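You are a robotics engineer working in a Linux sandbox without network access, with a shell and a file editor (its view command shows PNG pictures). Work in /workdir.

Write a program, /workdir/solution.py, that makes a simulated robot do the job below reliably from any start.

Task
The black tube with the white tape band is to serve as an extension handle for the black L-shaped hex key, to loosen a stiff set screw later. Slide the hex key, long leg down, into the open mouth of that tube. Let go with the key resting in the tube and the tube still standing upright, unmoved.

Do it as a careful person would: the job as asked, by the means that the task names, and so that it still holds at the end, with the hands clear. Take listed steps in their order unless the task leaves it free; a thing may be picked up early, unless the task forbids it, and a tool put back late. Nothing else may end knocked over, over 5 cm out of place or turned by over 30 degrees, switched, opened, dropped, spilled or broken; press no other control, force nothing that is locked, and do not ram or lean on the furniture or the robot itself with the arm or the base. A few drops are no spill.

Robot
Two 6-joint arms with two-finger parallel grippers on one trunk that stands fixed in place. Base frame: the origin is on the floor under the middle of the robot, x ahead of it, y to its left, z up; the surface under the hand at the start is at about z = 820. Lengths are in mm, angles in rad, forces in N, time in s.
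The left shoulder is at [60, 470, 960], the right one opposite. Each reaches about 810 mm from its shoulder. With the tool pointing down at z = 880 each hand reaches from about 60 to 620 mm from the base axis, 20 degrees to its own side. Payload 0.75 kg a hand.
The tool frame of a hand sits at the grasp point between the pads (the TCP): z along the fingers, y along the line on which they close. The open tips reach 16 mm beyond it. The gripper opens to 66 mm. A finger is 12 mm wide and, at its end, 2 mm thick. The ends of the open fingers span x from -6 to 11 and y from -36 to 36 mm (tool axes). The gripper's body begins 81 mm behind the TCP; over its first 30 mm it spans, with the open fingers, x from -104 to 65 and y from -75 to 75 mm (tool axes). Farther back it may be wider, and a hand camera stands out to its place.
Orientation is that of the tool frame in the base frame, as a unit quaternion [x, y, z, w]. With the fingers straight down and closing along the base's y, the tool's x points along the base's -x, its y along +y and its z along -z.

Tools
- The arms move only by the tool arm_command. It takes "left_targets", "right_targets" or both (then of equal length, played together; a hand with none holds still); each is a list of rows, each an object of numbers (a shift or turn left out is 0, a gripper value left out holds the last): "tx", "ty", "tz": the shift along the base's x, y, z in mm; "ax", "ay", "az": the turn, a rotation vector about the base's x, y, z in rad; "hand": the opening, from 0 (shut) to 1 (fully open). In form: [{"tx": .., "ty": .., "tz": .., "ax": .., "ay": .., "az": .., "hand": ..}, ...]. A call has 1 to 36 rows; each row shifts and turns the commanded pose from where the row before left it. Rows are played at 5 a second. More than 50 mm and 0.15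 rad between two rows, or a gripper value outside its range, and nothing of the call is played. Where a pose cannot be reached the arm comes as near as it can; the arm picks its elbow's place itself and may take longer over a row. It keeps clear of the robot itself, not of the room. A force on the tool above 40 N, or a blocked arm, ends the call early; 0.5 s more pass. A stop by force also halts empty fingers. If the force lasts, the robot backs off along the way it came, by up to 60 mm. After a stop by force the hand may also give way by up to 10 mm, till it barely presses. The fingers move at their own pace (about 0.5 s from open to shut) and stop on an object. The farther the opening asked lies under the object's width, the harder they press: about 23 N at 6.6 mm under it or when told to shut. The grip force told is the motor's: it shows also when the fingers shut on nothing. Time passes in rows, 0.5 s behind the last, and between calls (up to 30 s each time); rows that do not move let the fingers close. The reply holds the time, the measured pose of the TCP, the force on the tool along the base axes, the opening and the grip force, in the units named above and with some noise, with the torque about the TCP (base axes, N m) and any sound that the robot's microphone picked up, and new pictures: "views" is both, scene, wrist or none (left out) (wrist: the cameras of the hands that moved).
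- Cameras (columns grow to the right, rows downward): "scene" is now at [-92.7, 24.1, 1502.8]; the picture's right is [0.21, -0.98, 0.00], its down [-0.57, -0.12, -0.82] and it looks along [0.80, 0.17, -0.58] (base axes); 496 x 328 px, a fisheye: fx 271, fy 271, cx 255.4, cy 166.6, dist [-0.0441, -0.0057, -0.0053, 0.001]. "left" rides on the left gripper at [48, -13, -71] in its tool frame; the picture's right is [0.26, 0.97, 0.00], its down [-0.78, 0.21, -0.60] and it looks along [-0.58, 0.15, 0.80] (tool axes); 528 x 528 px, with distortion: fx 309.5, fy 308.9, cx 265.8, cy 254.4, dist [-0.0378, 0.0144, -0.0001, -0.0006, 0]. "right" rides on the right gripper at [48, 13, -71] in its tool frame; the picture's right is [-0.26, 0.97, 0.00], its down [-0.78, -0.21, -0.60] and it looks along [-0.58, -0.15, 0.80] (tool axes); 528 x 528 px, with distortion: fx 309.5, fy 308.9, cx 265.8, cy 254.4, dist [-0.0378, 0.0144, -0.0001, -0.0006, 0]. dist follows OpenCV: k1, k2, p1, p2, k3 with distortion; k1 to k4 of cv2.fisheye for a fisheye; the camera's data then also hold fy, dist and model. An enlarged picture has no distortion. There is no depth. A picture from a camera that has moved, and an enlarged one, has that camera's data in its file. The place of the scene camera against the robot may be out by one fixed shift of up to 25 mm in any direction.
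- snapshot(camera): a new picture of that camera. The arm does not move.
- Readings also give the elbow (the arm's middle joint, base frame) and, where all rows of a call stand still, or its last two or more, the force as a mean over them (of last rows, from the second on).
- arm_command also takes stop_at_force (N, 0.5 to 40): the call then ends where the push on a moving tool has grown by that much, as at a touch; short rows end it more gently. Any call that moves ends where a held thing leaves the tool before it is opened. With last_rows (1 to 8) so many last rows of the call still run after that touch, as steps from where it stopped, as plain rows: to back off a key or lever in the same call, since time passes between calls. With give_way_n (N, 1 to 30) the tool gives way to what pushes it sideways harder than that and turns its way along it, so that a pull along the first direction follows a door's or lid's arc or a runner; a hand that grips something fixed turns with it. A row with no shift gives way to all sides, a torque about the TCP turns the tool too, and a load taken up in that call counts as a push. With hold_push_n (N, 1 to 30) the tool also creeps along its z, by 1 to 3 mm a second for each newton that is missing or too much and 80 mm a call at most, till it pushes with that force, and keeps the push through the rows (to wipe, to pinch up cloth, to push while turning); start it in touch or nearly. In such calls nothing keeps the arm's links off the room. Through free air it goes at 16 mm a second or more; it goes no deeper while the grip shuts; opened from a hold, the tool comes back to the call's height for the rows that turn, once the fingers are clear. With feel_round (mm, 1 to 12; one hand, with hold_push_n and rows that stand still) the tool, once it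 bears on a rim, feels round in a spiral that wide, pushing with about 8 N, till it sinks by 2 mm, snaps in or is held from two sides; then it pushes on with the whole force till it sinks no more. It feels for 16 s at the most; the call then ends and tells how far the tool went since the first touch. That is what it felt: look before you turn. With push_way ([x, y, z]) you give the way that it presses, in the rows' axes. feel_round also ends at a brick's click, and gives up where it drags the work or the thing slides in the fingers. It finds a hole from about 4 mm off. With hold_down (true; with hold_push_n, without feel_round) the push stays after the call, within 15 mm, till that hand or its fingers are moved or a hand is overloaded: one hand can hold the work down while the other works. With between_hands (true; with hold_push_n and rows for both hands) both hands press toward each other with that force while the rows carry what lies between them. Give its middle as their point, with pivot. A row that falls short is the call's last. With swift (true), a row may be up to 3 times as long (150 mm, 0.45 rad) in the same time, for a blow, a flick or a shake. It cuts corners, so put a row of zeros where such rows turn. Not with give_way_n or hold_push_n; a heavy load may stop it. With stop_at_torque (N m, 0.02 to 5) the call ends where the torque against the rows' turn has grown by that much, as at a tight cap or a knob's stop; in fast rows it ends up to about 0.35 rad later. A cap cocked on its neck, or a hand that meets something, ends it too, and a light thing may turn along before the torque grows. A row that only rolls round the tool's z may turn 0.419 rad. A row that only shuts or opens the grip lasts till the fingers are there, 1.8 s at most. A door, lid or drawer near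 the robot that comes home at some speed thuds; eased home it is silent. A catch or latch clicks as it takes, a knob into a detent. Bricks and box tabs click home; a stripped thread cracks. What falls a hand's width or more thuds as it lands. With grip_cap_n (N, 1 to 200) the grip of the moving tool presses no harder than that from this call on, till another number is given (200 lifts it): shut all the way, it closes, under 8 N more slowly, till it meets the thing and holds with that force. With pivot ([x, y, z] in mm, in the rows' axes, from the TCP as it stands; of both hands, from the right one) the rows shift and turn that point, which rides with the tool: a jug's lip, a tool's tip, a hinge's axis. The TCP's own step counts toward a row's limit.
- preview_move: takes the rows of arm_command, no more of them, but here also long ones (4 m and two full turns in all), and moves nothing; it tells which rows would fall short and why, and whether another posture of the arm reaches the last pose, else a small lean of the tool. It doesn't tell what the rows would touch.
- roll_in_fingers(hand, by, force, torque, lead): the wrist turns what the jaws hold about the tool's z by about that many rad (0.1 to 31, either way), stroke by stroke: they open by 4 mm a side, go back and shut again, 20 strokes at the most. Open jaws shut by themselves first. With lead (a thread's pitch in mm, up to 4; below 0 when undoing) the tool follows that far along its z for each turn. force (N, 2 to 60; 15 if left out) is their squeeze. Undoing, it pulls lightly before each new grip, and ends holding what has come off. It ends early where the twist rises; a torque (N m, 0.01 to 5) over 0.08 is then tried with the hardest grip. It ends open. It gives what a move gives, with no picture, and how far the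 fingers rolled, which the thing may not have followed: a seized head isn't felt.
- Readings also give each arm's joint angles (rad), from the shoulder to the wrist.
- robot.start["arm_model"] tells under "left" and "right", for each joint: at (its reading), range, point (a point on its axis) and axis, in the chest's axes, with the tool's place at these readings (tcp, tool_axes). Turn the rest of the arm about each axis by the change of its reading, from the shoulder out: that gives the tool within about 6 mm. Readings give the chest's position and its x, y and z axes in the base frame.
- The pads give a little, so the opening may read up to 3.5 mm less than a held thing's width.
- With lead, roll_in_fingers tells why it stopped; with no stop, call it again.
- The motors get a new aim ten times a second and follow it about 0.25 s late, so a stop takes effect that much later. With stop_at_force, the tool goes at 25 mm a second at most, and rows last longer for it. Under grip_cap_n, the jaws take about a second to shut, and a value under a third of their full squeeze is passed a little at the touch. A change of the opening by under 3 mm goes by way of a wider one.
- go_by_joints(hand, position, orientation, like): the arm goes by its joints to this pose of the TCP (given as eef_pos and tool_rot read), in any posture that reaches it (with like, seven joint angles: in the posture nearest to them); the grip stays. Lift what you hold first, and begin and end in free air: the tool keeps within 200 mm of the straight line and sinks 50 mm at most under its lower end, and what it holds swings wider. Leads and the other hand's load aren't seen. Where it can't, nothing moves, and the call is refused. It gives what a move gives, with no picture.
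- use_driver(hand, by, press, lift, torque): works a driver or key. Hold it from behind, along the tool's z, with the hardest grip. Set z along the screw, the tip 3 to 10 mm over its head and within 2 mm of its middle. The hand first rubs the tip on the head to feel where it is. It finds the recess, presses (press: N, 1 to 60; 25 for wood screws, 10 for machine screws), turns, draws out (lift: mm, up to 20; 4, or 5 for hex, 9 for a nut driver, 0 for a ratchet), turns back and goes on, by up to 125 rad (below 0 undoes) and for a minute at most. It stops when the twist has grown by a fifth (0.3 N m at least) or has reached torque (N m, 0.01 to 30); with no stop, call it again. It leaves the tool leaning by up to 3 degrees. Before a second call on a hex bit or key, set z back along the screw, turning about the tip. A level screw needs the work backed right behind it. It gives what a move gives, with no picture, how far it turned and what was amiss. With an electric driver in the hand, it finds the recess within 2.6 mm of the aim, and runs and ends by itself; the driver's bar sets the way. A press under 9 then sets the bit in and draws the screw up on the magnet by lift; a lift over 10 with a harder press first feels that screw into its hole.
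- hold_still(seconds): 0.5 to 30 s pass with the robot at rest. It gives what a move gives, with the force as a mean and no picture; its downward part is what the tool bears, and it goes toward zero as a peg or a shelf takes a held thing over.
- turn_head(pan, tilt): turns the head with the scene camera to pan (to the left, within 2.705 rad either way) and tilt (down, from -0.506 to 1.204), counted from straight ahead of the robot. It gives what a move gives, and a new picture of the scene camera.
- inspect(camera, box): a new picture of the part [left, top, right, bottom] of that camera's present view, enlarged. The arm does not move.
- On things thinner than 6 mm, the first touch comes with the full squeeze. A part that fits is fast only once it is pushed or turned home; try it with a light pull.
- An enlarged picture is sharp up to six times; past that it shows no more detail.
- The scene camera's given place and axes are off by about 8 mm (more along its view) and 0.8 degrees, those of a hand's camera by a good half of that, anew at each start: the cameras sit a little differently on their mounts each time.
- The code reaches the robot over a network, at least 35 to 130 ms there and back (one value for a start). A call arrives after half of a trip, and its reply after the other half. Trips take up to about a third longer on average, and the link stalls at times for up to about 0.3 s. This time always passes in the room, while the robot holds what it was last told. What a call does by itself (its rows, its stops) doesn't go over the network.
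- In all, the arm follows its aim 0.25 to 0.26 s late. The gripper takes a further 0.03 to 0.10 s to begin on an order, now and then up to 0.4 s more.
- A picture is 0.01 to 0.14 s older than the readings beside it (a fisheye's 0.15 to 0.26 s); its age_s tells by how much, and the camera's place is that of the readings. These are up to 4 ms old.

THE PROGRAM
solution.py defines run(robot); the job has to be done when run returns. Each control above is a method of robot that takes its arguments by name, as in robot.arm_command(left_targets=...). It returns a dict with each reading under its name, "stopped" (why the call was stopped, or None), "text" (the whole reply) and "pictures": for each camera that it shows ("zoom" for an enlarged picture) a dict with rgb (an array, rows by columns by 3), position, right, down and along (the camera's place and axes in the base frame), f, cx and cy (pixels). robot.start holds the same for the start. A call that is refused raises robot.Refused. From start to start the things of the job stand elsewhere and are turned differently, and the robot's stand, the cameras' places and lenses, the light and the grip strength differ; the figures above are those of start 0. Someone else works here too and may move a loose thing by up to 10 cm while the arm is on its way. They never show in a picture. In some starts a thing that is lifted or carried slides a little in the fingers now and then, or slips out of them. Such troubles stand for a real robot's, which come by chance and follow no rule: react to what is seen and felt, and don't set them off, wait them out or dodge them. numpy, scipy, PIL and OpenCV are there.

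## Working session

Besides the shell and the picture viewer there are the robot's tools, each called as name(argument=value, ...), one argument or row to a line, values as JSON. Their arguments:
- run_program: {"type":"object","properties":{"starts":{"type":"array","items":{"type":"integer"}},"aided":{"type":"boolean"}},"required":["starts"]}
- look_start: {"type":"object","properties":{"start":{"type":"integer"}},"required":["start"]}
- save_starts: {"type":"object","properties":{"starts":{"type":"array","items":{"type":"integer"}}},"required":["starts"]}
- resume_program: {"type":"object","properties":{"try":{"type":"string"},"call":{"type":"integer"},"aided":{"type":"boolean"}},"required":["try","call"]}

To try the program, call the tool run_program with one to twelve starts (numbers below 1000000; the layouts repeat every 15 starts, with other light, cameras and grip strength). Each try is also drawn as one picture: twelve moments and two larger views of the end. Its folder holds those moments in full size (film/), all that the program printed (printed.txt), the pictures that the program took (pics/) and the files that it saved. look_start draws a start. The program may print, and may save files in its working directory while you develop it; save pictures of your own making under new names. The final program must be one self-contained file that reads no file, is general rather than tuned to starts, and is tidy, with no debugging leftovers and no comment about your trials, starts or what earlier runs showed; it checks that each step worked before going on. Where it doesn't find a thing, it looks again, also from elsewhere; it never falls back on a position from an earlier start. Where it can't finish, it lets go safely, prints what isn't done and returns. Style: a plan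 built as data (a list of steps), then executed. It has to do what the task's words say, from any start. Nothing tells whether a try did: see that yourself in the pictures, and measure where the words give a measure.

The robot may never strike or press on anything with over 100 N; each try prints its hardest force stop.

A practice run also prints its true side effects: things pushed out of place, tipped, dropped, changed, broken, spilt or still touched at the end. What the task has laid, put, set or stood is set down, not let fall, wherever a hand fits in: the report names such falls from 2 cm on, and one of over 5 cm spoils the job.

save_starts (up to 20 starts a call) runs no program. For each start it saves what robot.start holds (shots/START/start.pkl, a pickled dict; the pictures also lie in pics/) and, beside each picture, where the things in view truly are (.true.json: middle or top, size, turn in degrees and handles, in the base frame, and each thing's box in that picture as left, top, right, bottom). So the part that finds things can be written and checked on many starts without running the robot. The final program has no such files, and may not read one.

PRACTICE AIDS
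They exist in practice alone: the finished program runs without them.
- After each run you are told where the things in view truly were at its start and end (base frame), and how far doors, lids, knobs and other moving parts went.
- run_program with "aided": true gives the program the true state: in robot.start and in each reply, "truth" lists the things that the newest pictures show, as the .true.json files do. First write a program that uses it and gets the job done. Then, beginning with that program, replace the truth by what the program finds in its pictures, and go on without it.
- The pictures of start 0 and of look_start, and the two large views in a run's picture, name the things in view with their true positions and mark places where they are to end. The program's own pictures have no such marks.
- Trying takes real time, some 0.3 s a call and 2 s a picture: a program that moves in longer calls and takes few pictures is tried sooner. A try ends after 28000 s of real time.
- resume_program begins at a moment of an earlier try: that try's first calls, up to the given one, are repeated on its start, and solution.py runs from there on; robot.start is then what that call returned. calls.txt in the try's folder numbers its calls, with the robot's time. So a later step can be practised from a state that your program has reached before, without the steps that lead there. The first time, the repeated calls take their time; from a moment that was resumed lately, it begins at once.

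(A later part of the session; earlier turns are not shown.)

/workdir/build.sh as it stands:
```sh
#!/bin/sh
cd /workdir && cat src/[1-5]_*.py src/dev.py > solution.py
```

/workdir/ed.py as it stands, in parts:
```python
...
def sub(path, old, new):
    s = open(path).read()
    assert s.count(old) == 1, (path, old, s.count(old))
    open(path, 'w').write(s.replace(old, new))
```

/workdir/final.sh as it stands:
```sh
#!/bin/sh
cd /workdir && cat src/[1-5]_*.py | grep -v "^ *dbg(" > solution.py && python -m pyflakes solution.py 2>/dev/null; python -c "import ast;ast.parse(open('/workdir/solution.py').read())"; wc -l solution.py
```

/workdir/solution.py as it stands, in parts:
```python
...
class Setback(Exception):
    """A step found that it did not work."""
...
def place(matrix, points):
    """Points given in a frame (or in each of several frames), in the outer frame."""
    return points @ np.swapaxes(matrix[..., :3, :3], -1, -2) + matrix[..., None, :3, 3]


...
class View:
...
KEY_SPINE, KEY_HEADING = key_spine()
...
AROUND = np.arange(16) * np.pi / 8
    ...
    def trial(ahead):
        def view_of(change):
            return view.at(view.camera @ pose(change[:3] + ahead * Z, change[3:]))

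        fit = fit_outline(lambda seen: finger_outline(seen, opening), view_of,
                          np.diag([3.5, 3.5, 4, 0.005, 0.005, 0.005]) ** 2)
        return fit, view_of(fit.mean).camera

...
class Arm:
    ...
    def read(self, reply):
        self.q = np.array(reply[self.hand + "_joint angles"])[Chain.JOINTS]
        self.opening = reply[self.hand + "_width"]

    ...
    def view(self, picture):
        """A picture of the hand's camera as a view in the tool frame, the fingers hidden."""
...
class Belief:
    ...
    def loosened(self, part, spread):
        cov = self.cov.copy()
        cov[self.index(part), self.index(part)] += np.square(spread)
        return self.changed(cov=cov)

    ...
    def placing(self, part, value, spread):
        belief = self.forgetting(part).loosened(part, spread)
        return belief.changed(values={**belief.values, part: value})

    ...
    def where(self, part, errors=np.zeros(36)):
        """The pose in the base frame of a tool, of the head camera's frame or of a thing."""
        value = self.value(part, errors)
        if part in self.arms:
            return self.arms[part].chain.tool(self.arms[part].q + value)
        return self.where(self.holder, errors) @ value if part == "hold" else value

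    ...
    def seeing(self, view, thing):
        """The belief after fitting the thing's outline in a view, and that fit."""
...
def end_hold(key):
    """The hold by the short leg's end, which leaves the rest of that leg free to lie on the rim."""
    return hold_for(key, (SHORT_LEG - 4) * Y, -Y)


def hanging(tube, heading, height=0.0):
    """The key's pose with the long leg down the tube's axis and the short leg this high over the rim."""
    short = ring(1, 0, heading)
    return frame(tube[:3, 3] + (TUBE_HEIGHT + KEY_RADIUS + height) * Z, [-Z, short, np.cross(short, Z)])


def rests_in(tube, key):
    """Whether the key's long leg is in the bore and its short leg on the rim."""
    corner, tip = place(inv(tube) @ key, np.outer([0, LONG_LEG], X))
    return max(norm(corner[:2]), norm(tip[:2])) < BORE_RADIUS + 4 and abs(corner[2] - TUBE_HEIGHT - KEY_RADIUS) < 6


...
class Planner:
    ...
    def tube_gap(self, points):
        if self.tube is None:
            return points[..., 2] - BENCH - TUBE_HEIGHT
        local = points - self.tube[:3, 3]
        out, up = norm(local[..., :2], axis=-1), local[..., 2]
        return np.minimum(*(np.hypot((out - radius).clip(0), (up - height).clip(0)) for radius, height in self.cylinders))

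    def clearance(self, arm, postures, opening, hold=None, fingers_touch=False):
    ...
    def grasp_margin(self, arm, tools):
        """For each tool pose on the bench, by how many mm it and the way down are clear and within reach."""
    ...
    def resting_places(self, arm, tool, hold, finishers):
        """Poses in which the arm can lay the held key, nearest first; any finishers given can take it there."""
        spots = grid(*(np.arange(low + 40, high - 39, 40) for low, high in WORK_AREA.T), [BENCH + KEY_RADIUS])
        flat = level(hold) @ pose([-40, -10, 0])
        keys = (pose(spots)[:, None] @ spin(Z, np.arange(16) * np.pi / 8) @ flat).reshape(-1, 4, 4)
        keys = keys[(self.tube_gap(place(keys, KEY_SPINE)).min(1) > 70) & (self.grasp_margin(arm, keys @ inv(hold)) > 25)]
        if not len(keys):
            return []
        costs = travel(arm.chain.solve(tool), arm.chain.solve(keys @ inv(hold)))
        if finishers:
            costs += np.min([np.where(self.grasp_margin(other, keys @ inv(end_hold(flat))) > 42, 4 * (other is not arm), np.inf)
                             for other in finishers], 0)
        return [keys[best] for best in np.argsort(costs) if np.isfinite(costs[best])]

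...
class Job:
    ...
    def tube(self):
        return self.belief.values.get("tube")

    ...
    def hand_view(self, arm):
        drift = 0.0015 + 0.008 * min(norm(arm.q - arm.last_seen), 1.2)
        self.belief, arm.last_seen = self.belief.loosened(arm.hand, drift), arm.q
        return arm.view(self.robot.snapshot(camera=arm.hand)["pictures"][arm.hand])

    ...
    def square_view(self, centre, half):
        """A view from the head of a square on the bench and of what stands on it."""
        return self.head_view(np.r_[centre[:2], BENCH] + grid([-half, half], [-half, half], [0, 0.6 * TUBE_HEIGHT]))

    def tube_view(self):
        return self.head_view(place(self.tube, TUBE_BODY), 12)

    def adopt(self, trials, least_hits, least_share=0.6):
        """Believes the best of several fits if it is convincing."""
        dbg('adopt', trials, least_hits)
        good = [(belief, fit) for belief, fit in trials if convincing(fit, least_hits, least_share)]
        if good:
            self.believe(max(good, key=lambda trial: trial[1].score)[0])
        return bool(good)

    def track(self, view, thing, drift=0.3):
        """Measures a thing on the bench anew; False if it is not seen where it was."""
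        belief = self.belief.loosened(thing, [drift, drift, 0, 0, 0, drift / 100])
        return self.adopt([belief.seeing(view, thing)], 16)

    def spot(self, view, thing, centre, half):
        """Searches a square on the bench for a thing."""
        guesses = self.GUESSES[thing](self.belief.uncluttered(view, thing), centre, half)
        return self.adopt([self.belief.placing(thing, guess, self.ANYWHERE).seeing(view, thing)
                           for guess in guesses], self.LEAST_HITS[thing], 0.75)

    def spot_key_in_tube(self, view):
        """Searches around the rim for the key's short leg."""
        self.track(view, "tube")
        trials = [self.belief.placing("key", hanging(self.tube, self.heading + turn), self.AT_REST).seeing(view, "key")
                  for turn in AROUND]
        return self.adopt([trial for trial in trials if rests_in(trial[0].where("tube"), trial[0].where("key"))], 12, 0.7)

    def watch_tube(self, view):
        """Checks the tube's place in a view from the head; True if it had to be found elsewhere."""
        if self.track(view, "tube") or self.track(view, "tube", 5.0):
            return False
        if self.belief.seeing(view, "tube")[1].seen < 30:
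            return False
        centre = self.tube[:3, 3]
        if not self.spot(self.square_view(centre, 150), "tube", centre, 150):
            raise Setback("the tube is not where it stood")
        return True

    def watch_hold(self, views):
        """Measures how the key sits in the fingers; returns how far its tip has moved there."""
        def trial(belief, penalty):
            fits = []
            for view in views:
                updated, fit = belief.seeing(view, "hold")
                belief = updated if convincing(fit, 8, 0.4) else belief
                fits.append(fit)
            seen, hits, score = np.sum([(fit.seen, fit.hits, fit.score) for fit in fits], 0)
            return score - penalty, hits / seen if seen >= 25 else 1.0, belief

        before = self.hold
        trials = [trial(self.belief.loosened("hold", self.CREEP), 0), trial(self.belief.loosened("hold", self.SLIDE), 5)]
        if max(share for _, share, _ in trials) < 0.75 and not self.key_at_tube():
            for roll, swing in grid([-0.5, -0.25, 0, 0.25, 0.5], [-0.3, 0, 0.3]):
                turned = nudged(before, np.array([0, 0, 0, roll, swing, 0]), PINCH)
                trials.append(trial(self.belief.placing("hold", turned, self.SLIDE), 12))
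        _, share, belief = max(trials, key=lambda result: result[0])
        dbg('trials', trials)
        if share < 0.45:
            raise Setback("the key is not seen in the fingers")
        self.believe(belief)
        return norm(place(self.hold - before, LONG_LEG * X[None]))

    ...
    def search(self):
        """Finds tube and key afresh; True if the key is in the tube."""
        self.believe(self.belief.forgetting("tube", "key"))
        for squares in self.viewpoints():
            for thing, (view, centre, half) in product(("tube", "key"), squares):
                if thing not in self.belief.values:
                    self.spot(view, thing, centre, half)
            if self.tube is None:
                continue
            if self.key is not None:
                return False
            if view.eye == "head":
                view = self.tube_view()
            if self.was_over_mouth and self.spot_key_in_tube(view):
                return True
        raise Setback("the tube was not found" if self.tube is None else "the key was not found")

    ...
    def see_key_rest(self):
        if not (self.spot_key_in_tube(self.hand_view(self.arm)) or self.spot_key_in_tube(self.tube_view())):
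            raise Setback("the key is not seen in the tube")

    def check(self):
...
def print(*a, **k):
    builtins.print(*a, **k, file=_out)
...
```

```bash
cd /workdir && cat src/dev.py ed.py o6.py; ls runs | tail -20
```

```text
import pickle, traceback, builtins, io, time, os
np.set_printoptions(precision=1, suppress=True, linewidth=200)
_out = io.StringIO()
def print(*a, **k):
    builtins.print(*a, **k, file=_out)
class Spy:
    def __init__(self, robot):
        self._r, self.log, self.start, self.Refused = robot, [('start', {}, robot.start)], robot.start, robot.Refused
        self.truth, self.t, self.sees = {}, 0, []
        self.job = self.step = self.dropped = None; self.drops = 0; self.cut = False; self.rng = np.random.default_rng()
        self.note(robot.start)
    def note(self, r):
        for t in r.get('truth', []): self.truth[t['name']] = t
        self.t = r.get('time_s', self.t)
    def meddle(self, kw):
        job = self.job
        if not job or not job.arm or job.hold is None or not job.arm.holds_key or self.drops >= TEST.get('drops', 0): return
        rows = kw.get(job.arm.hand + '_targets')
        if self.step not in TEST.get('steps', ['turn the key upright']) or not rows or len(rows) < TEST.get('least', 10) or 'hand' in rows[0]: return
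        k = int(self.rng.uniform(*TEST.get('share', (0.3, 1)))*(len(rows)-2))
        T = job.arm.tool
        for x in rows[:k+1]: T = nudged(T, np.array([x[n] for n in ('tx', 'ty', 'tz', 'ax', 'ay', 'az')]), T[:3, 3])
        rows[k]['hand'] = TEST.get('open', 9)/66; rows[k+1]['hand'] = 0; del rows[k+3:]
        job.arm.told = self.told0
        for x in rows: job.arm.told = nudged(job.arm.told, np.array([x[n] for n in ('tx', 'ty', 'tz', 'ax', 'ay', 'az')]), job.arm.told[:3, 3])
        key = T @ job.hold; self.drops += 1
        self.dropped = place(key, np.array([[44.6, 15.1, 0]]))[0]
        print('DROP at', self.dropped, 'low %.0f' % (place(key, KEY_SPINE)[:, 2].min()-BENCH), 'tool down %.0f' % np.degrees(np.arccos(-T[2, 2])), 'leg down %.0f' % np.degrees(np.arcsin(-key[2, 0])))
        self.cut = True
    def __getattr__(self, name):
        def call(**kw):
            if name == 'arm_command': self.meddle(kw)
            r = getattr(self._r, name)(**kw)
            self.log.append((name, kw, r)); self.note(r)
            odd = [l for l in r['text'].split('\n') if not l.startswith(('left', 'right', 'chest', 'head', 'time', 'taken', 'stops so', '1.', '2.', '3.', '4.', '5.', '6.', '7.', '8.', 'sound: none'))]
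            if odd: print('  #%d' % (len(self.log)-1), name, ' | '.join(odd)[:200])
            if self.cut:
                self.cut = False
                if r['stopped']: return r
                self.job.arm.read(r); print('   after: w', self.job.arm.opening)
                raise Setback('test drop')
            return r
        return call
def dbg(what, *a):
    n = len(SPY.log)-1
    tk, tt = SPY.truth.get('hex key'), SPY.truth.get('white-taped tube')
    mid = lambda T: place(T, np.array([[44.6, 15.1, 0]]))[0]
    job = a[0]
    if what == 'step': print('%d t%.0f STEP %s' % (n, SPY.t, a[0])); SPY.step = a[0]
    if what == 'found':
        SPY.job = job
        if SPY.dropped is not None and tk: print('LANDED', np.array(tk['centre'])-SPY.dropped, 'dist %.0f' % norm((np.array(tk['centre'])-SPY.dropped)[:2])); SPY.dropped = None
    if what == 'see': SPY.sees.append((n, a[0].within(pose(a[2].mean[:3], a[2].mean[3:])), a[1], a[2]))
    if what == 'trials':
        k = int(np.argmax([t[0] for t in job])); SPY.trial = 'hyp %d/%d %.2f (%.0f %.0f)' % (k, len(job), job[k][1], job[0][0], job[1][0])
    if what in ('found', 'end'):
        print(n, what, 'key', mid(job.key), 'tube', job.tube[:2, 3], 'true', tk and tk['centre'], tt and tt['centre'])
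    if what == 'adopt' and a[1] != 16 and a[0]:
        f = max((t[1] for t in a[0]), key=lambda f: f.score); print(n, '   fit%d' % a[1], '%d/%d' % (f.hits, f.seen), '%.2f' % (f.hits/max(f.seen, 1)), len(a[0]))
    if what == 'moved': print(n, 'tube shift', difference(a[0], a[1])[0])
    if what == 'hover':
        print(n, 'hover', job.arm.hand, 'direct' if job.grasp.final else 'shift', 'head' if a[1] else 'NOHEAD', 'hand' if a[2] else 'NOHAND', mid(job.key)[:2].round(), 'tube', job.tube[:2, 3].round(), 'true', tk and tk['centre'][:2], tt and tt['centre'][:2])
    if what == 'take':
        print(n, 'take err', difference(job.key @ inv(job.grasp.hold), job.arm.tool)[0], 'off', np.degrees(job.arm.offset))
    if what == 'touch':
        print(n, 'touch', place(inv(job.key @ inv(job.grasp.hold)) @ job.arm.tool, FINGERTIP[None])[0]-FINGERTIP)
    if what == 'watch':
        key, h = job.belief.where('hold'), job.hold
        est = mid(key)-job.tube[:3, 3]
        tr = np.array(tk['centre'])-np.r_[tt['centre'][:2], BENCH] if tk and tt else est
        print(n, 't%.0f watch' % SPY.t, 'T' if a[1] else '-', SPY.trial, 'w%.1f' % job.arm.opening, 'grip', place(h, 29*Y[None])[0], 'roll %.1f piv %.1f' % (np.degrees(np.arcsin(h[2, 0])), np.degrees(np.arctan2(h[2, 1], -h[0, 1]))), 'e-t', est-tr, 'tilt %.0f' % np.degrees(np.arccos(abs(key[2, 2]))), tk and tk['tilt'])
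    if what == 'steer':
        print('     steer', a[1].height, a[2][0], a[2][1][:2])
def draw_sees():
    os.makedirs('sees', exist_ok=True)
    groups = {}
    for n, view, thing, fit in SPY.sees: groups.setdefault((n, view.eye), {}).setdefault(thing, []).append((view, fit))
    for (n, eye), things in groups.items():
        im = None; y = 16
        for thing, fits in things.items():
            view, fit = max(fits, key=lambda p: p[1].score)
            if im is None:
                cam = 'zoom' if eye == 'head' else eye
                cands = [r['pictures'][cam]['rgb'] for _, _, r in SPY.log[:n+1] if cam in r.get('pictures', {})][-10:]
                rgb = min(cands, key=lambda c: np.nanmean(np.abs(c.max(2)[::8, ::8]-view.grey[::8, ::8])) if c.shape[:2] == view.grey.shape else 1e9)
                im = (255*(rgb[..., ::-1]/255)**.7).astype('uint8')
            im = im.copy(); m = np.isnan(view.grey).astype('uint8'); im[(m-cv2.erode(m, np.ones((3, 3)))) > 0] = (255, 0, 255)
            o = Belief.OUTLINES[thing](view); off, st = edge_offsets(view, o, 2)
            seen = np.isfinite(view.sample(o.pixels+3*o.normals)+view.sample(o.pixels-3*o.normals)) & o.used
            for p, s, h in zip(o.pixels, seen, (np.abs(off) < 1.2) & (st > 3)):
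                if np.abs(p).max() < 3000: cv2.circle(im, tuple((p*16).astype(int).tolist()), 18, (255, 128, 0) if not s else (0, 255, 0) if h else (0, 0, 255), -1, cv2.LINE_AA, 4)
            cv2.putText(im, '%s %d/%d' % (thing, fit.hits, fit.seen), (300, y), 0, .55, (0, 255, 255), 2); y += 18
        cv2.imwrite('sees/%03d_%s.jpg' % (n, eye), im)
_command = Arm.command
def command(self, *a, **k):
    SPY.told0 = self.told
    return _command(self, *a, **k)
Arm.command = command
TEST = {}
_run = run
def run(robot):
    global SPY
    SPY = Spy(robot)
    try:
        _run(SPY)
    except Exception:
        _out.write(traceback.format_exc()); builtins.print(traceback.format_exc()[-400:])
    open('out.txt', 'w').write(_out.getvalue())
    pickle.dump(SPY.log, open('log.pkl', 'wb'))
    draw_sees()
G, V, A, P, S = ('/workdir/src/' + n for n in ('1_geometry.py', '2_vision.py', '3_arm.py', '4_plan.py', '5_steps.py'))
D = '/workdir/src/dev.py'
def sub(path, old, new):
    s = open(path).read()
    assert s.count(old) == 1, (path, old, s.count(old))
    open(path, 'w').write(s.replace(old, new))
exec(open('dev_off.py').read())
import os
np.set_printoptions(precision=1, suppress=True, linewidth=200)
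dbg = lambda *a: None
ims = []; means = []; t0 = time.time()
for n in sorted(map(int, os.listdir('shots'))):
  for h in ('left', 'right'):
    rb = Fake(n); ch = Chain(rb.start, h); q = np.array(rb.start[h+'_joint angles'])[Chain.JOINTS]; w = rb.start[h+'_width']; pic = rb.start['pictures'][h]
    view = View(h, pic).within(ch.tool(q))
    fit, cam = fit_mount(view, w)
    ok = convincing(fit, 50, .75); d = np.r_[difference(np.eye(4), inv(view.camera) @ cam)]*[1,1,1,1e3,1e3,1e3]
    if ok: means.append(np.r_[d, fit.hits/fit.seen*100])
    if not ok or fit.hits < .9*fit.seen or n == 23:
        print(n, h[0], d, fit.hits, fit.seen, '' if ok else 'FAIL')
        ims.append(draw(view.at(cam), lambda s: finger_outline(s, w), pic['rgb'])[100:360])
means = np.array(means); print(len(means), means.mean(0), means.std(0), means.min(0), means.max(0), sep='\n'); print((time.time()-t0)/160)
if ims:
    ims = ims[:15]
    while len(ims) % 3: ims.append(ims[0]*0)
    cv2.imwrite('tmp/m.png', np.vstack([np.hstack(ims[i:i+3]) for i in range(0, len(ims), 3)]))
019_start20
019_start23
023_start101
023_start105
023_start109
023_start23
024_start10
024_start12
024_start20
024_start4
024_start5
024_start7
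025_start101
025_start105
025_start23
025_start4
026_start103
026_start104
026_start111
026_start113
```

```bash
cd /workdir && cat o19.py | head -60; cat dev_off.py; for d in runs/02[3-6]_*; do echo == $d; grep -A8 "see that the key stays" $d/out.txt | cut -c1-150 | head -12; done 2>/dev/null | head -150
```

```text
# replays logged runs; prints the shares of the fits that are kept
exec(open('dev_off.py').read())
if sys.argv[1] == 'old':
    View.dulled = lambda self, p: self
    _i = View.__init__
    def init(self, eye, picture):
        _i(self, eye, picture); self.grey = cv2.GaussianBlur(picture["rgb"].astype(np.float32).mean(2), (0, 0), 0.7)
    View.__init__ = init
B = {}
def dbg(what, *a):
    if what == 'see':
        k = (RB.i, a[0].eye, a[1]); f = a[2]
        if k not in B or f.score > B[k].score: B[k] = f
    if what == 'touch': T.append(round(a[1], 1))
class Replay:
    class Refused(Exception): pass
    def __init__(s, log): s.log, s.start, s.i = log, log[0][2], 0
    def __getattr__(s, name):
        def call(**kw):
            s.i += 1
            if name != 'arm_command':
                while s.i < len(s.log) and s.log[s.i][0] == 'arm_command': s.i += 1
            elif s.i < len(s.log) and s.log[s.i][0] != name: s.i -= 1
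            if s.i >= min(len(s.log), 130) or s.log[s.i][0] != name: raise KeyboardInterrupt(f'{s.i} {name}')
            return s.log[s.i][2]
        return call
_print = print
for n in sys.argv[2:]:
    B.clear(); T = []; RB = Replay(pickle.load(open(f'runs/{n}/log.pkl', 'rb'))); print = lambda *a: None
    try: run(RB)
    except KeyboardInterrupt as e: pass
    S = {}
    for (i, eye, thing), f in B.items():
        if f.seen > 20: S.setdefault(eye[0]+thing, []).append(f.hits/f.seen)
    _print(n, RB.i, T, ' '.join('%s %.2f/%.2f' % (k, np.mean(v), np.min(v)) for k, v in sorted(S.items())))
import pickle, time, glob, json, sys
for f in sorted(glob.glob('/workdir/src/[1-5]_*.py')): exec(compile(open(f).read(), f, 'exec'))
np.set_printoptions(precision=2, suppress=True, linewidth=200)
LAY = [(345,95,-23,427,-85),(396,77,14,285,-98),(343,117,126,376,-3),(370,273,-16,409,-141),(381,233,-31,539,-46),(447,214,-161,418,129),(294,21,57,465,-178),(370,143,-3,479,132),(514,182,173,322,-21),(546,147,-9,433,5),(404,237,43,436,-158),(318,104,74,506,-20),(468,58,62,420,-191),(478,53,95,397,33),(283,220,-51,312,61)]
def key_pose(x, y, yaw, flip=False):
    return pose([x, y, 822.5], Z*np.radians(yaw)) @ spin(X, np.pi*flip) @ frame([44.6, -15.1, 0], np.diag([-1., 1, -1]))
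class Fake:
    def __init__(s, n): s.start = pickle.load(open(f'/workdir/shots/{n}/start.pkl', 'rb'))
def draw(view, outline_of, rgb, k=1):
    im = cv2.resize((255*(rgb[..., ::-1]/255)**.7).astype('uint8'), None, fx=k, fy=k, interpolation=cv2.INTER_CUBIC)
    o = outline_of(view); off, st = edge_offsets(view, o, 2)
    seen = np.isfinite(view.sample(o.pixels+2*o.normals)) & o.used
    for p, s, h in zip(o.pixels, seen, (np.abs(off) < 1.2) & (st > 3)):
        if np.abs(p).max() < 3000: cv2.circle(im, tuple(((p*k+(k-1)/2)*16).astype(int).tolist()), 20, (255, 128, 0) if not s else (0, 255, 0) if h else (0, 0, 255), -1, cv2.LINE_AA, 4)
    return im
== runs/023_start101
== runs/023_start105
== runs/023_start109
== runs/023_start23
== runs/024_start10
== runs/024_start12
== runs/024_start20
== runs/024_start4
== runs/024_start5
== runs/024_start7
== runs/025_start101
== runs/025_start105
== runs/025_start23
== runs/025_start4
== runs/026_start103
153 t210 STEP see that the key stays
154    fit12 33/41 0.80 8
154 t210 STEP move the hands clear
155 t217 STEP check the result
156 tube shift [-0.1 -0.1  0. ]
156    fit12 25/25 1.00 16
156 end key [410.1  20.3 930.7] tube [394.9  18.1] true [416.0, 36.0, 931.0] [397.0, 33.0, 896.0]
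Done: the key hangs in the upright tube.
== runs/026_start104
144 t189 STEP see that the key stays
145    fit12 18/29 0.62 14
146    fit12 7/7 1.00 16
Setback at 'see that the key stays': the key is not seen in the tube.
146 t189 STEP free the hands
147 t200 STEP find the tube and the key
149    fit30 98/100 0.98 2
149    fit52 45/102 0.44 3
150    fit12 7/7 1.00 16
158    fit52 38/102 0.37 3
159    fit12 7/7 1.00 16
161    fit12 29/38 0.76 16
== runs/026_start111
140 t191 STEP see that the key stays
141    fit12 33/34 0.97 8
141 t191 STEP move the hands clear
142 t199 STEP check the result
143 tube shift [-0.2 -0.1  0. ]
143    fit12 28/28 1.00 16
143 end key [ 472.7 -179.8  930.7] tube [ 456.2 -183.8] true [484.0, -172.0, 931.0] [465.0, -178.0, 896.0]
Done: the key hangs in the upright tube.
== runs/026_start113
131 t157 STEP see that the key stays
132    fit12 30/32 0.94 11
132 t157 STEP move the hands clear
133 t164 STEP check the result
134 tube shift [0.1 0.1 0. ]
134    fit12 25/25 1.00 16
134 end key [331.  -36.3 931.4] tube [315.5 -28.8] true [341.0, -30.0, 931.0] [322.0, -21.0, 896.0]
Done: the key hangs in the upright tube.
```

```bash
cd /workdir && timeout 560 python o6.py
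```

```text
8 r [ 1.  -4.  -1.6  1.7  2.9  3.2] 70 84 
13 l [ 0.7  1.6  2.7 -0.3 -1.9 -9.7] 69 84 
15 r [ 4.3  4.2 -5.7 -1.8  3.1 -3.7] 72 84 
17 r [-0.8 -0.9  6.  -0.2  1.8  2.2] 61 84 FAIL
23 l [ -0.7   0.1  16.5   0.2  -1.  -13.1] 84 84 
23 r [ 3.4  2.   6.3 -2.7  4.   4. ] 84 84 
102 r [-2.7  1.6 -6.3 -1.   0.3 -1.8] 70 84 
103 l [-6.2 -1.9  5.6  0.8 -4.  -3.1] 72 84 
108 r [-1.8 -0.7 -5.5  2.2  0.3  8.7] 71 84 
118 l [-0.2  3.3 -2.7  0.5 -1.1 -8.3] 71 84 
119 r [  1.5   1.8 -12.3   0.1   2.5   0.1] 72 84 
122 r [ 0.4  3.7  3.2 -1.1  2.4  5.2] 64 84 
128 l [ 3.9 -3.3  4.1  0.7  0.5  7.8] 75 84 
135 r [-2.3 -4.   9.3  2.   0.7  5. ] 73 84 
148 l [ -0.8   2.5   2.7   0.2  -1.9 -13.1] 73 84 
149 r [-4.4 -2.1  1.   0.4 -0.9  2.9] 50 84 FAIL
152 r [ 0.7 -0.8  0.5  1.4  2.1  1.7] 71 84 
158
[ 0.2  0.4  0.7  0.4  0.2 -0.4 98. ]
[2.5 2.8 5.3 2.1 2.4 6.2 4.6]
[ -6.2  -9.3 -15.4  -4.7  -4.6 -17.4  76.2]
[  7.    8.   16.5   5.5   4.9  15.  100. ]
0.396952411532402
```

View /workdir/tmp/m.png

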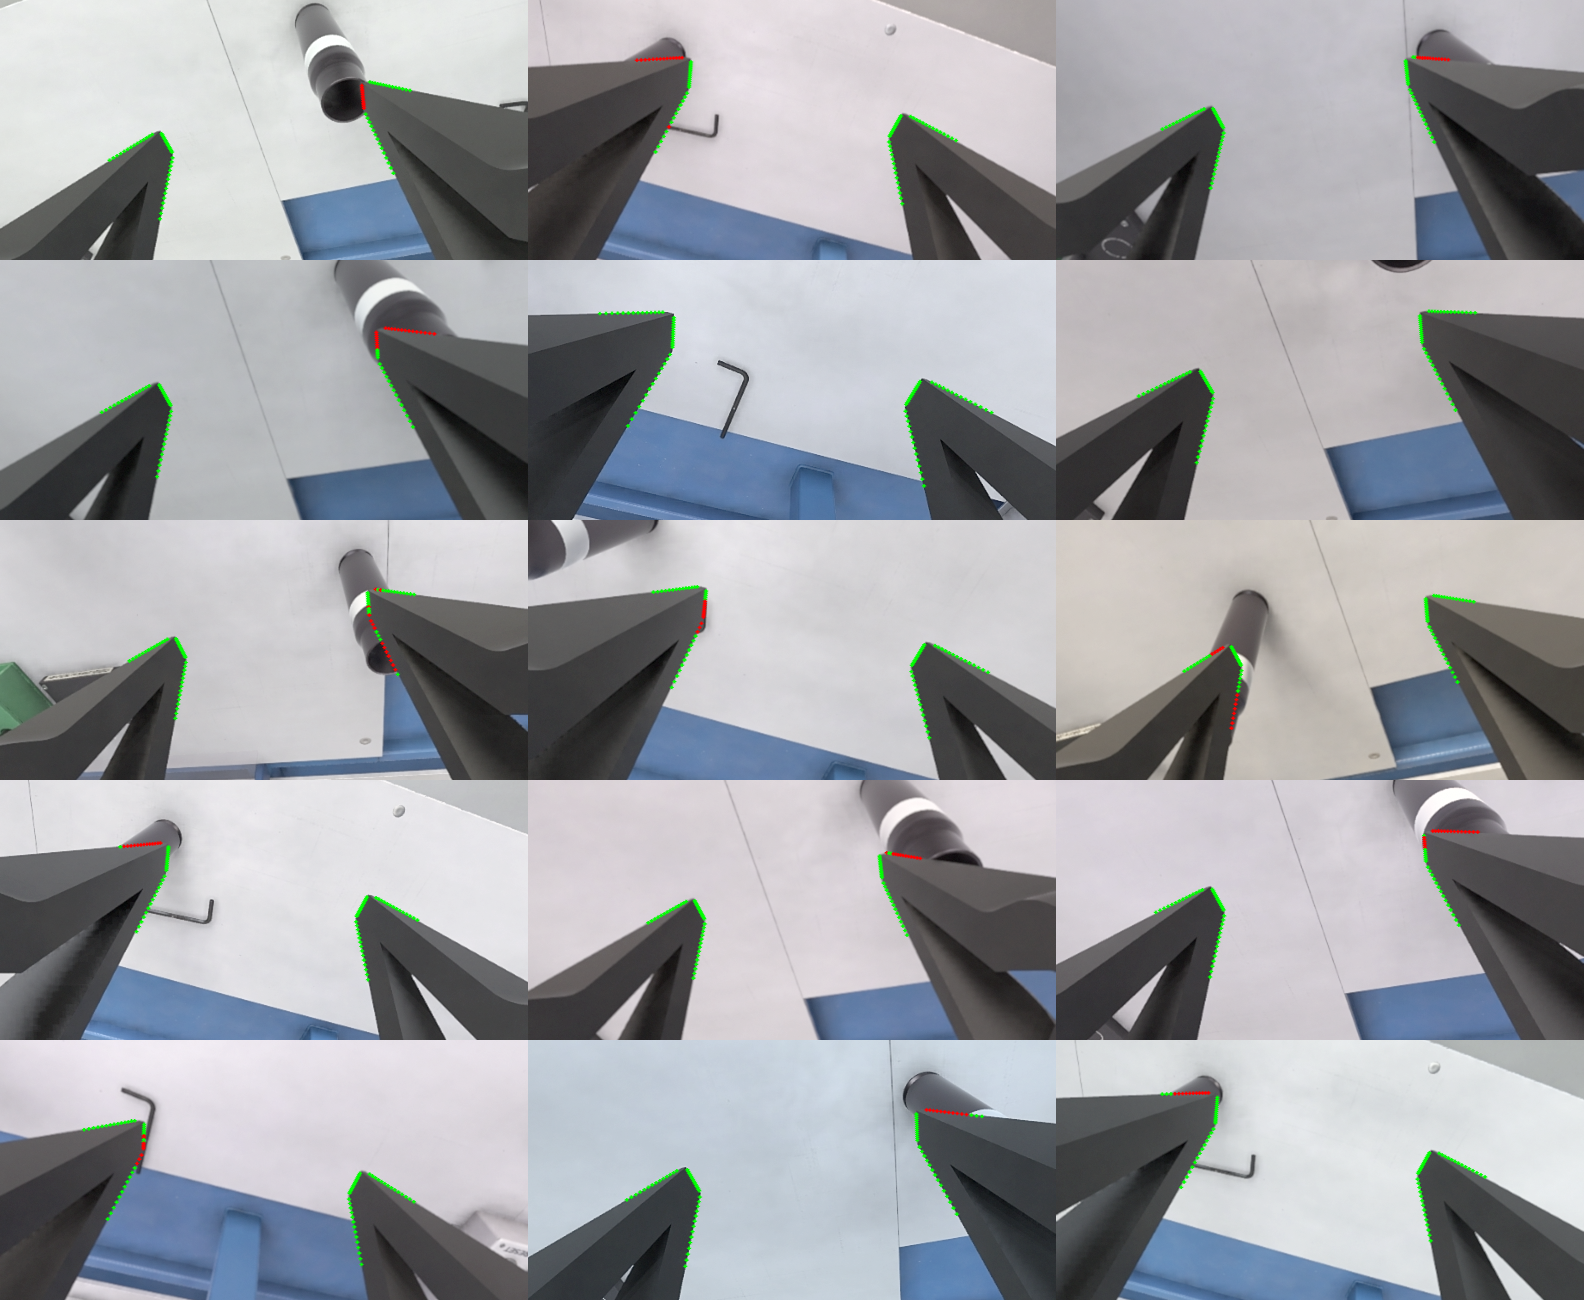

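```bash
cd /workdir && python mont.py 4 400 1 runs/026_start103/sees/154_*.jpg runs/026_start104/sees/145_*.jpg runs/026_start111/sees/141_*.jpg runs/026_start113/sees/132_*.jpg runs/026_start103/sees/156_*.jpg runs/026_start104/sees/146_*.jpg runs/026_start111/sees/143_*.jpg runs/026_start113/sees/134_*.jpg; cat mont.py
```

```text
import sys,cv2,numpy as np,os
def mont(files,out,cols=4,size=500,gamma=1.0):
    ims=[]
    for f in files:
        im=cv2.imread(f) if isinstance(f,str) else f
        s=size/max(im.shape[:2])
        im=cv2.resize(im,None,fx=s,fy=s,interpolation=cv2.INTER_AREA if s<1 else cv2.INTER_CUBIC)
        im=(255*(im/255.)**gamma).astype('uint8')
        c=np.zeros((size,size,3),'uint8'); c[:im.shape[0],:im.shape[1]]=im[:size,:size]
        if isinstance(f,str): cv2.putText(c,os.path.basename(f),(5,20),0,.6,(0,0,255),2)
        ims.append(c)
    while len(ims)%cols: ims.append(ims[0]*0)
    cv2.imwrite(out,np.vstack([np.hstack(ims[i:i+cols]) for i in range(0,len(ims),cols)]))
if __name__=='__main__':
    mont(sys.argv[4:],'tmp/m.png',int(sys.argv[1]),int(sys.argv[2]),float(sys.argv[3]))
```

View /workdir/tmp/m.png

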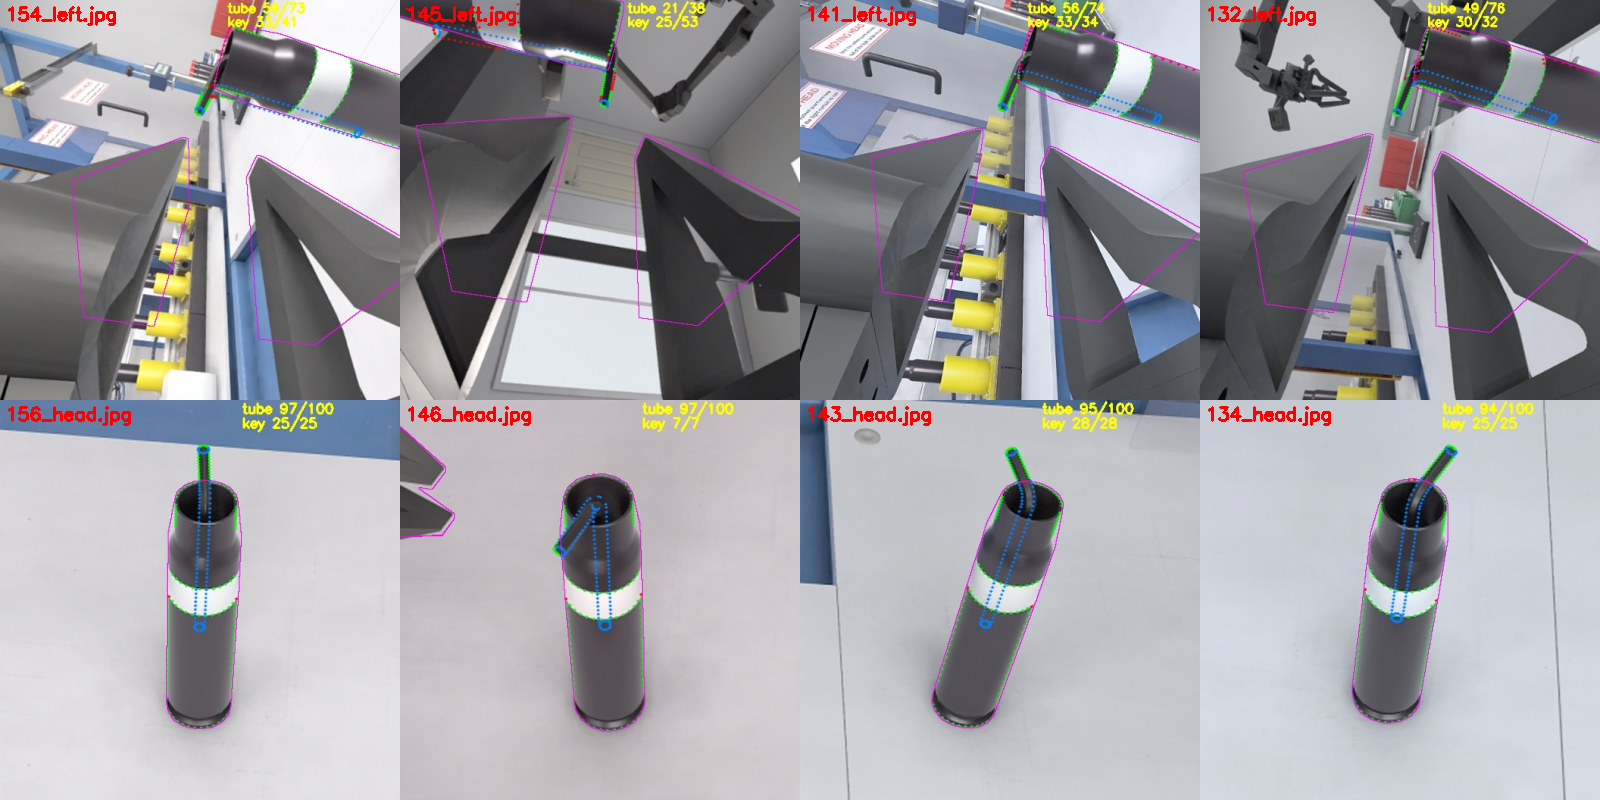

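```bash
cd /workdir && cp -r src old/v4 && python - <<'E'
from ed import *
sub(S, '''        """Searches around the rim for the key's short leg."""
        self.track(view, "tube")
        trials = [self.belief.placing("key", hanging(self.tube, self.heading + turn), self.AT_REST).seeing(view, "key")
                  for turn in AROUND]
        return self.adopt([trial for trial in trials if rests_in(trial[0].where("tube"), trial[0].where("key"))], 12, 0.7)
''', '''        """Searches around the rim for the key's short leg, of which the head may see no more than the end."""
        trials = [self.belief.placing("key", hanging(self.tube, self.heading + turn), self.AT_REST).seeing(view, "key")
                  for turn in AROUND]
        resting = [(belief, fit) for belief, fit in trials if rests_in(belief.where("tube"), belief.where("key"))]
        return self.adopt(resting, 6, 0.8) if view.eye == "head" else self.adopt(resting, 12, 0.6)
''')
sub(S, '''            if self.was_over_mouth and self.spot_key_in_tube(view):''', '''            if self.was_over_mouth and self.track(view, "tube") and self.spot_key_in_tube(view):''')
sub(S, '''        if not (self.spot_key_in_tube(self.hand_view(self.arm)) or self.spot_key_in_tube(self.tube_view())):
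            raise Setback("the key is not seen in the tube")
''', '''        for view in (self.tube_view(), self.hand_view(self.arm)):
            self.track(view, "tube")
            if self.spot_key_in_tube(view):
                return
        raise Setback("the key is not seen in the tube")
''')
sub(S, '''        centre = self.tube[:3, 3]
        if not self.spot_key_in_tube(view) and self.spot(self.square_view(centre, 200), "key", centre, 200):
            raise Setback("the key lies on the bench")
''', '''        hidden = self.belief.seeing(view, "key")[1].seen < 12
        if not (hidden or self.spot_key_in_tube(view)):
            raise Setback("the key is no longer seen in the tube")
        centre = self.tube[:3, 3]
        if self.spot(self.square_view(centre, 200), "key", centre, 200):
            raise Setback("the key lies on the bench")
''')
E
./final.sh; awk 'length > 120 {print FILENAME": "FNR": "length}' src/[1-5]_*.py
python - <<'E'
import ast, re
s = open('/workdir/solution.py').read(); t = ast.parse(s)
names = set()
for n in ast.walk(t):
    if isinstance(n, (ast.FunctionDef, ast.ClassDef)): names.add(n.name)
    if isinstance(n, ast.Name) and isinstance(n.ctx, ast.Store): names.add(n.id)
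    if isinstance(n, ast.Attribute) and isinstance(n.ctx, ast.Store): names.add(n.attr)
    if isinstance(n, ast.alias): names.add(n.asname or n.name)
    if isinstance(n, ast.arg): names.add(n.arg)
print([n for n in names if len(re.findall(r'\b%s\b' % n, s)) < 2])
E
```

```text
1343 solution.py
src/4_plan.py: 92: 122
src/4_plan.py: 213: 122
src/4_plan.py: 218: 128
src/5_steps.py: 115: 121
['run']
```

```bash
cd /workdir && python - <<'E'
from ed import *
sub(P, '''        return np.minimum(*(np.hypot((out - radius).clip(0), (up - height).clip(0)) for radius, height in self.cylinders))
''', '''        gaps = [np.hypot((out - radius).clip(0), (up - height).clip(0)) for radius, height in self.cylinders]
        return np.minimum(*gaps)
''')
sub(P, '''        keys = keys[(self.tube_gap(place(keys, KEY_SPINE)).min(1) > 70) & (self.grasp_margin(arm, keys @ inv(hold)) > 25)]
''', '''        off_tube = self.tube_gap(place(keys, KEY_SPINE)).min(1) > 70
        keys = keys[off_tube & (self.grasp_margin(arm, keys @ inv(hold)) > 25)]
''')
sub(P, '''            costs += np.min([np.where(self.grasp_margin(other, keys @ inv(end_hold(flat))) > 42, 4 * (other is not arm), np.inf)
                             for other in finishers], 0)
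''', '''            tools = keys @ inv(end_hold(flat))
            costs += np.min([np.where(self.grasp_margin(other, tools) > 42, 4 * (other is not arm), np.inf)
                             for other in finishers], 0)
''')
sub(S, '''        trials = [trial(self.belief.loosened("hold", self.CREEP), 0), trial(self.belief.loosened("hold", self.SLIDE), 5)]
''', '''        trials = [trial(self.belief.loosened("hold", spread), penalty)
                  for spread, penalty in [(self.CREEP, 0), (self.SLIDE, 5)]]
''')
E
./build.sh; awk 'length > 120 {print FILENAME": "FNR": "length}' src/[1-5]_*.py; tail -5 solution.py
```

```text
    except Exception:
        _out.write(traceback.format_exc()); builtins.print(traceback.format_exc()[-400:])
    open('out.txt', 'w').write(_out.getvalue())
    pickle.dump(SPY.log, open('log.pkl', 'wb'))
    draw_sees()
```

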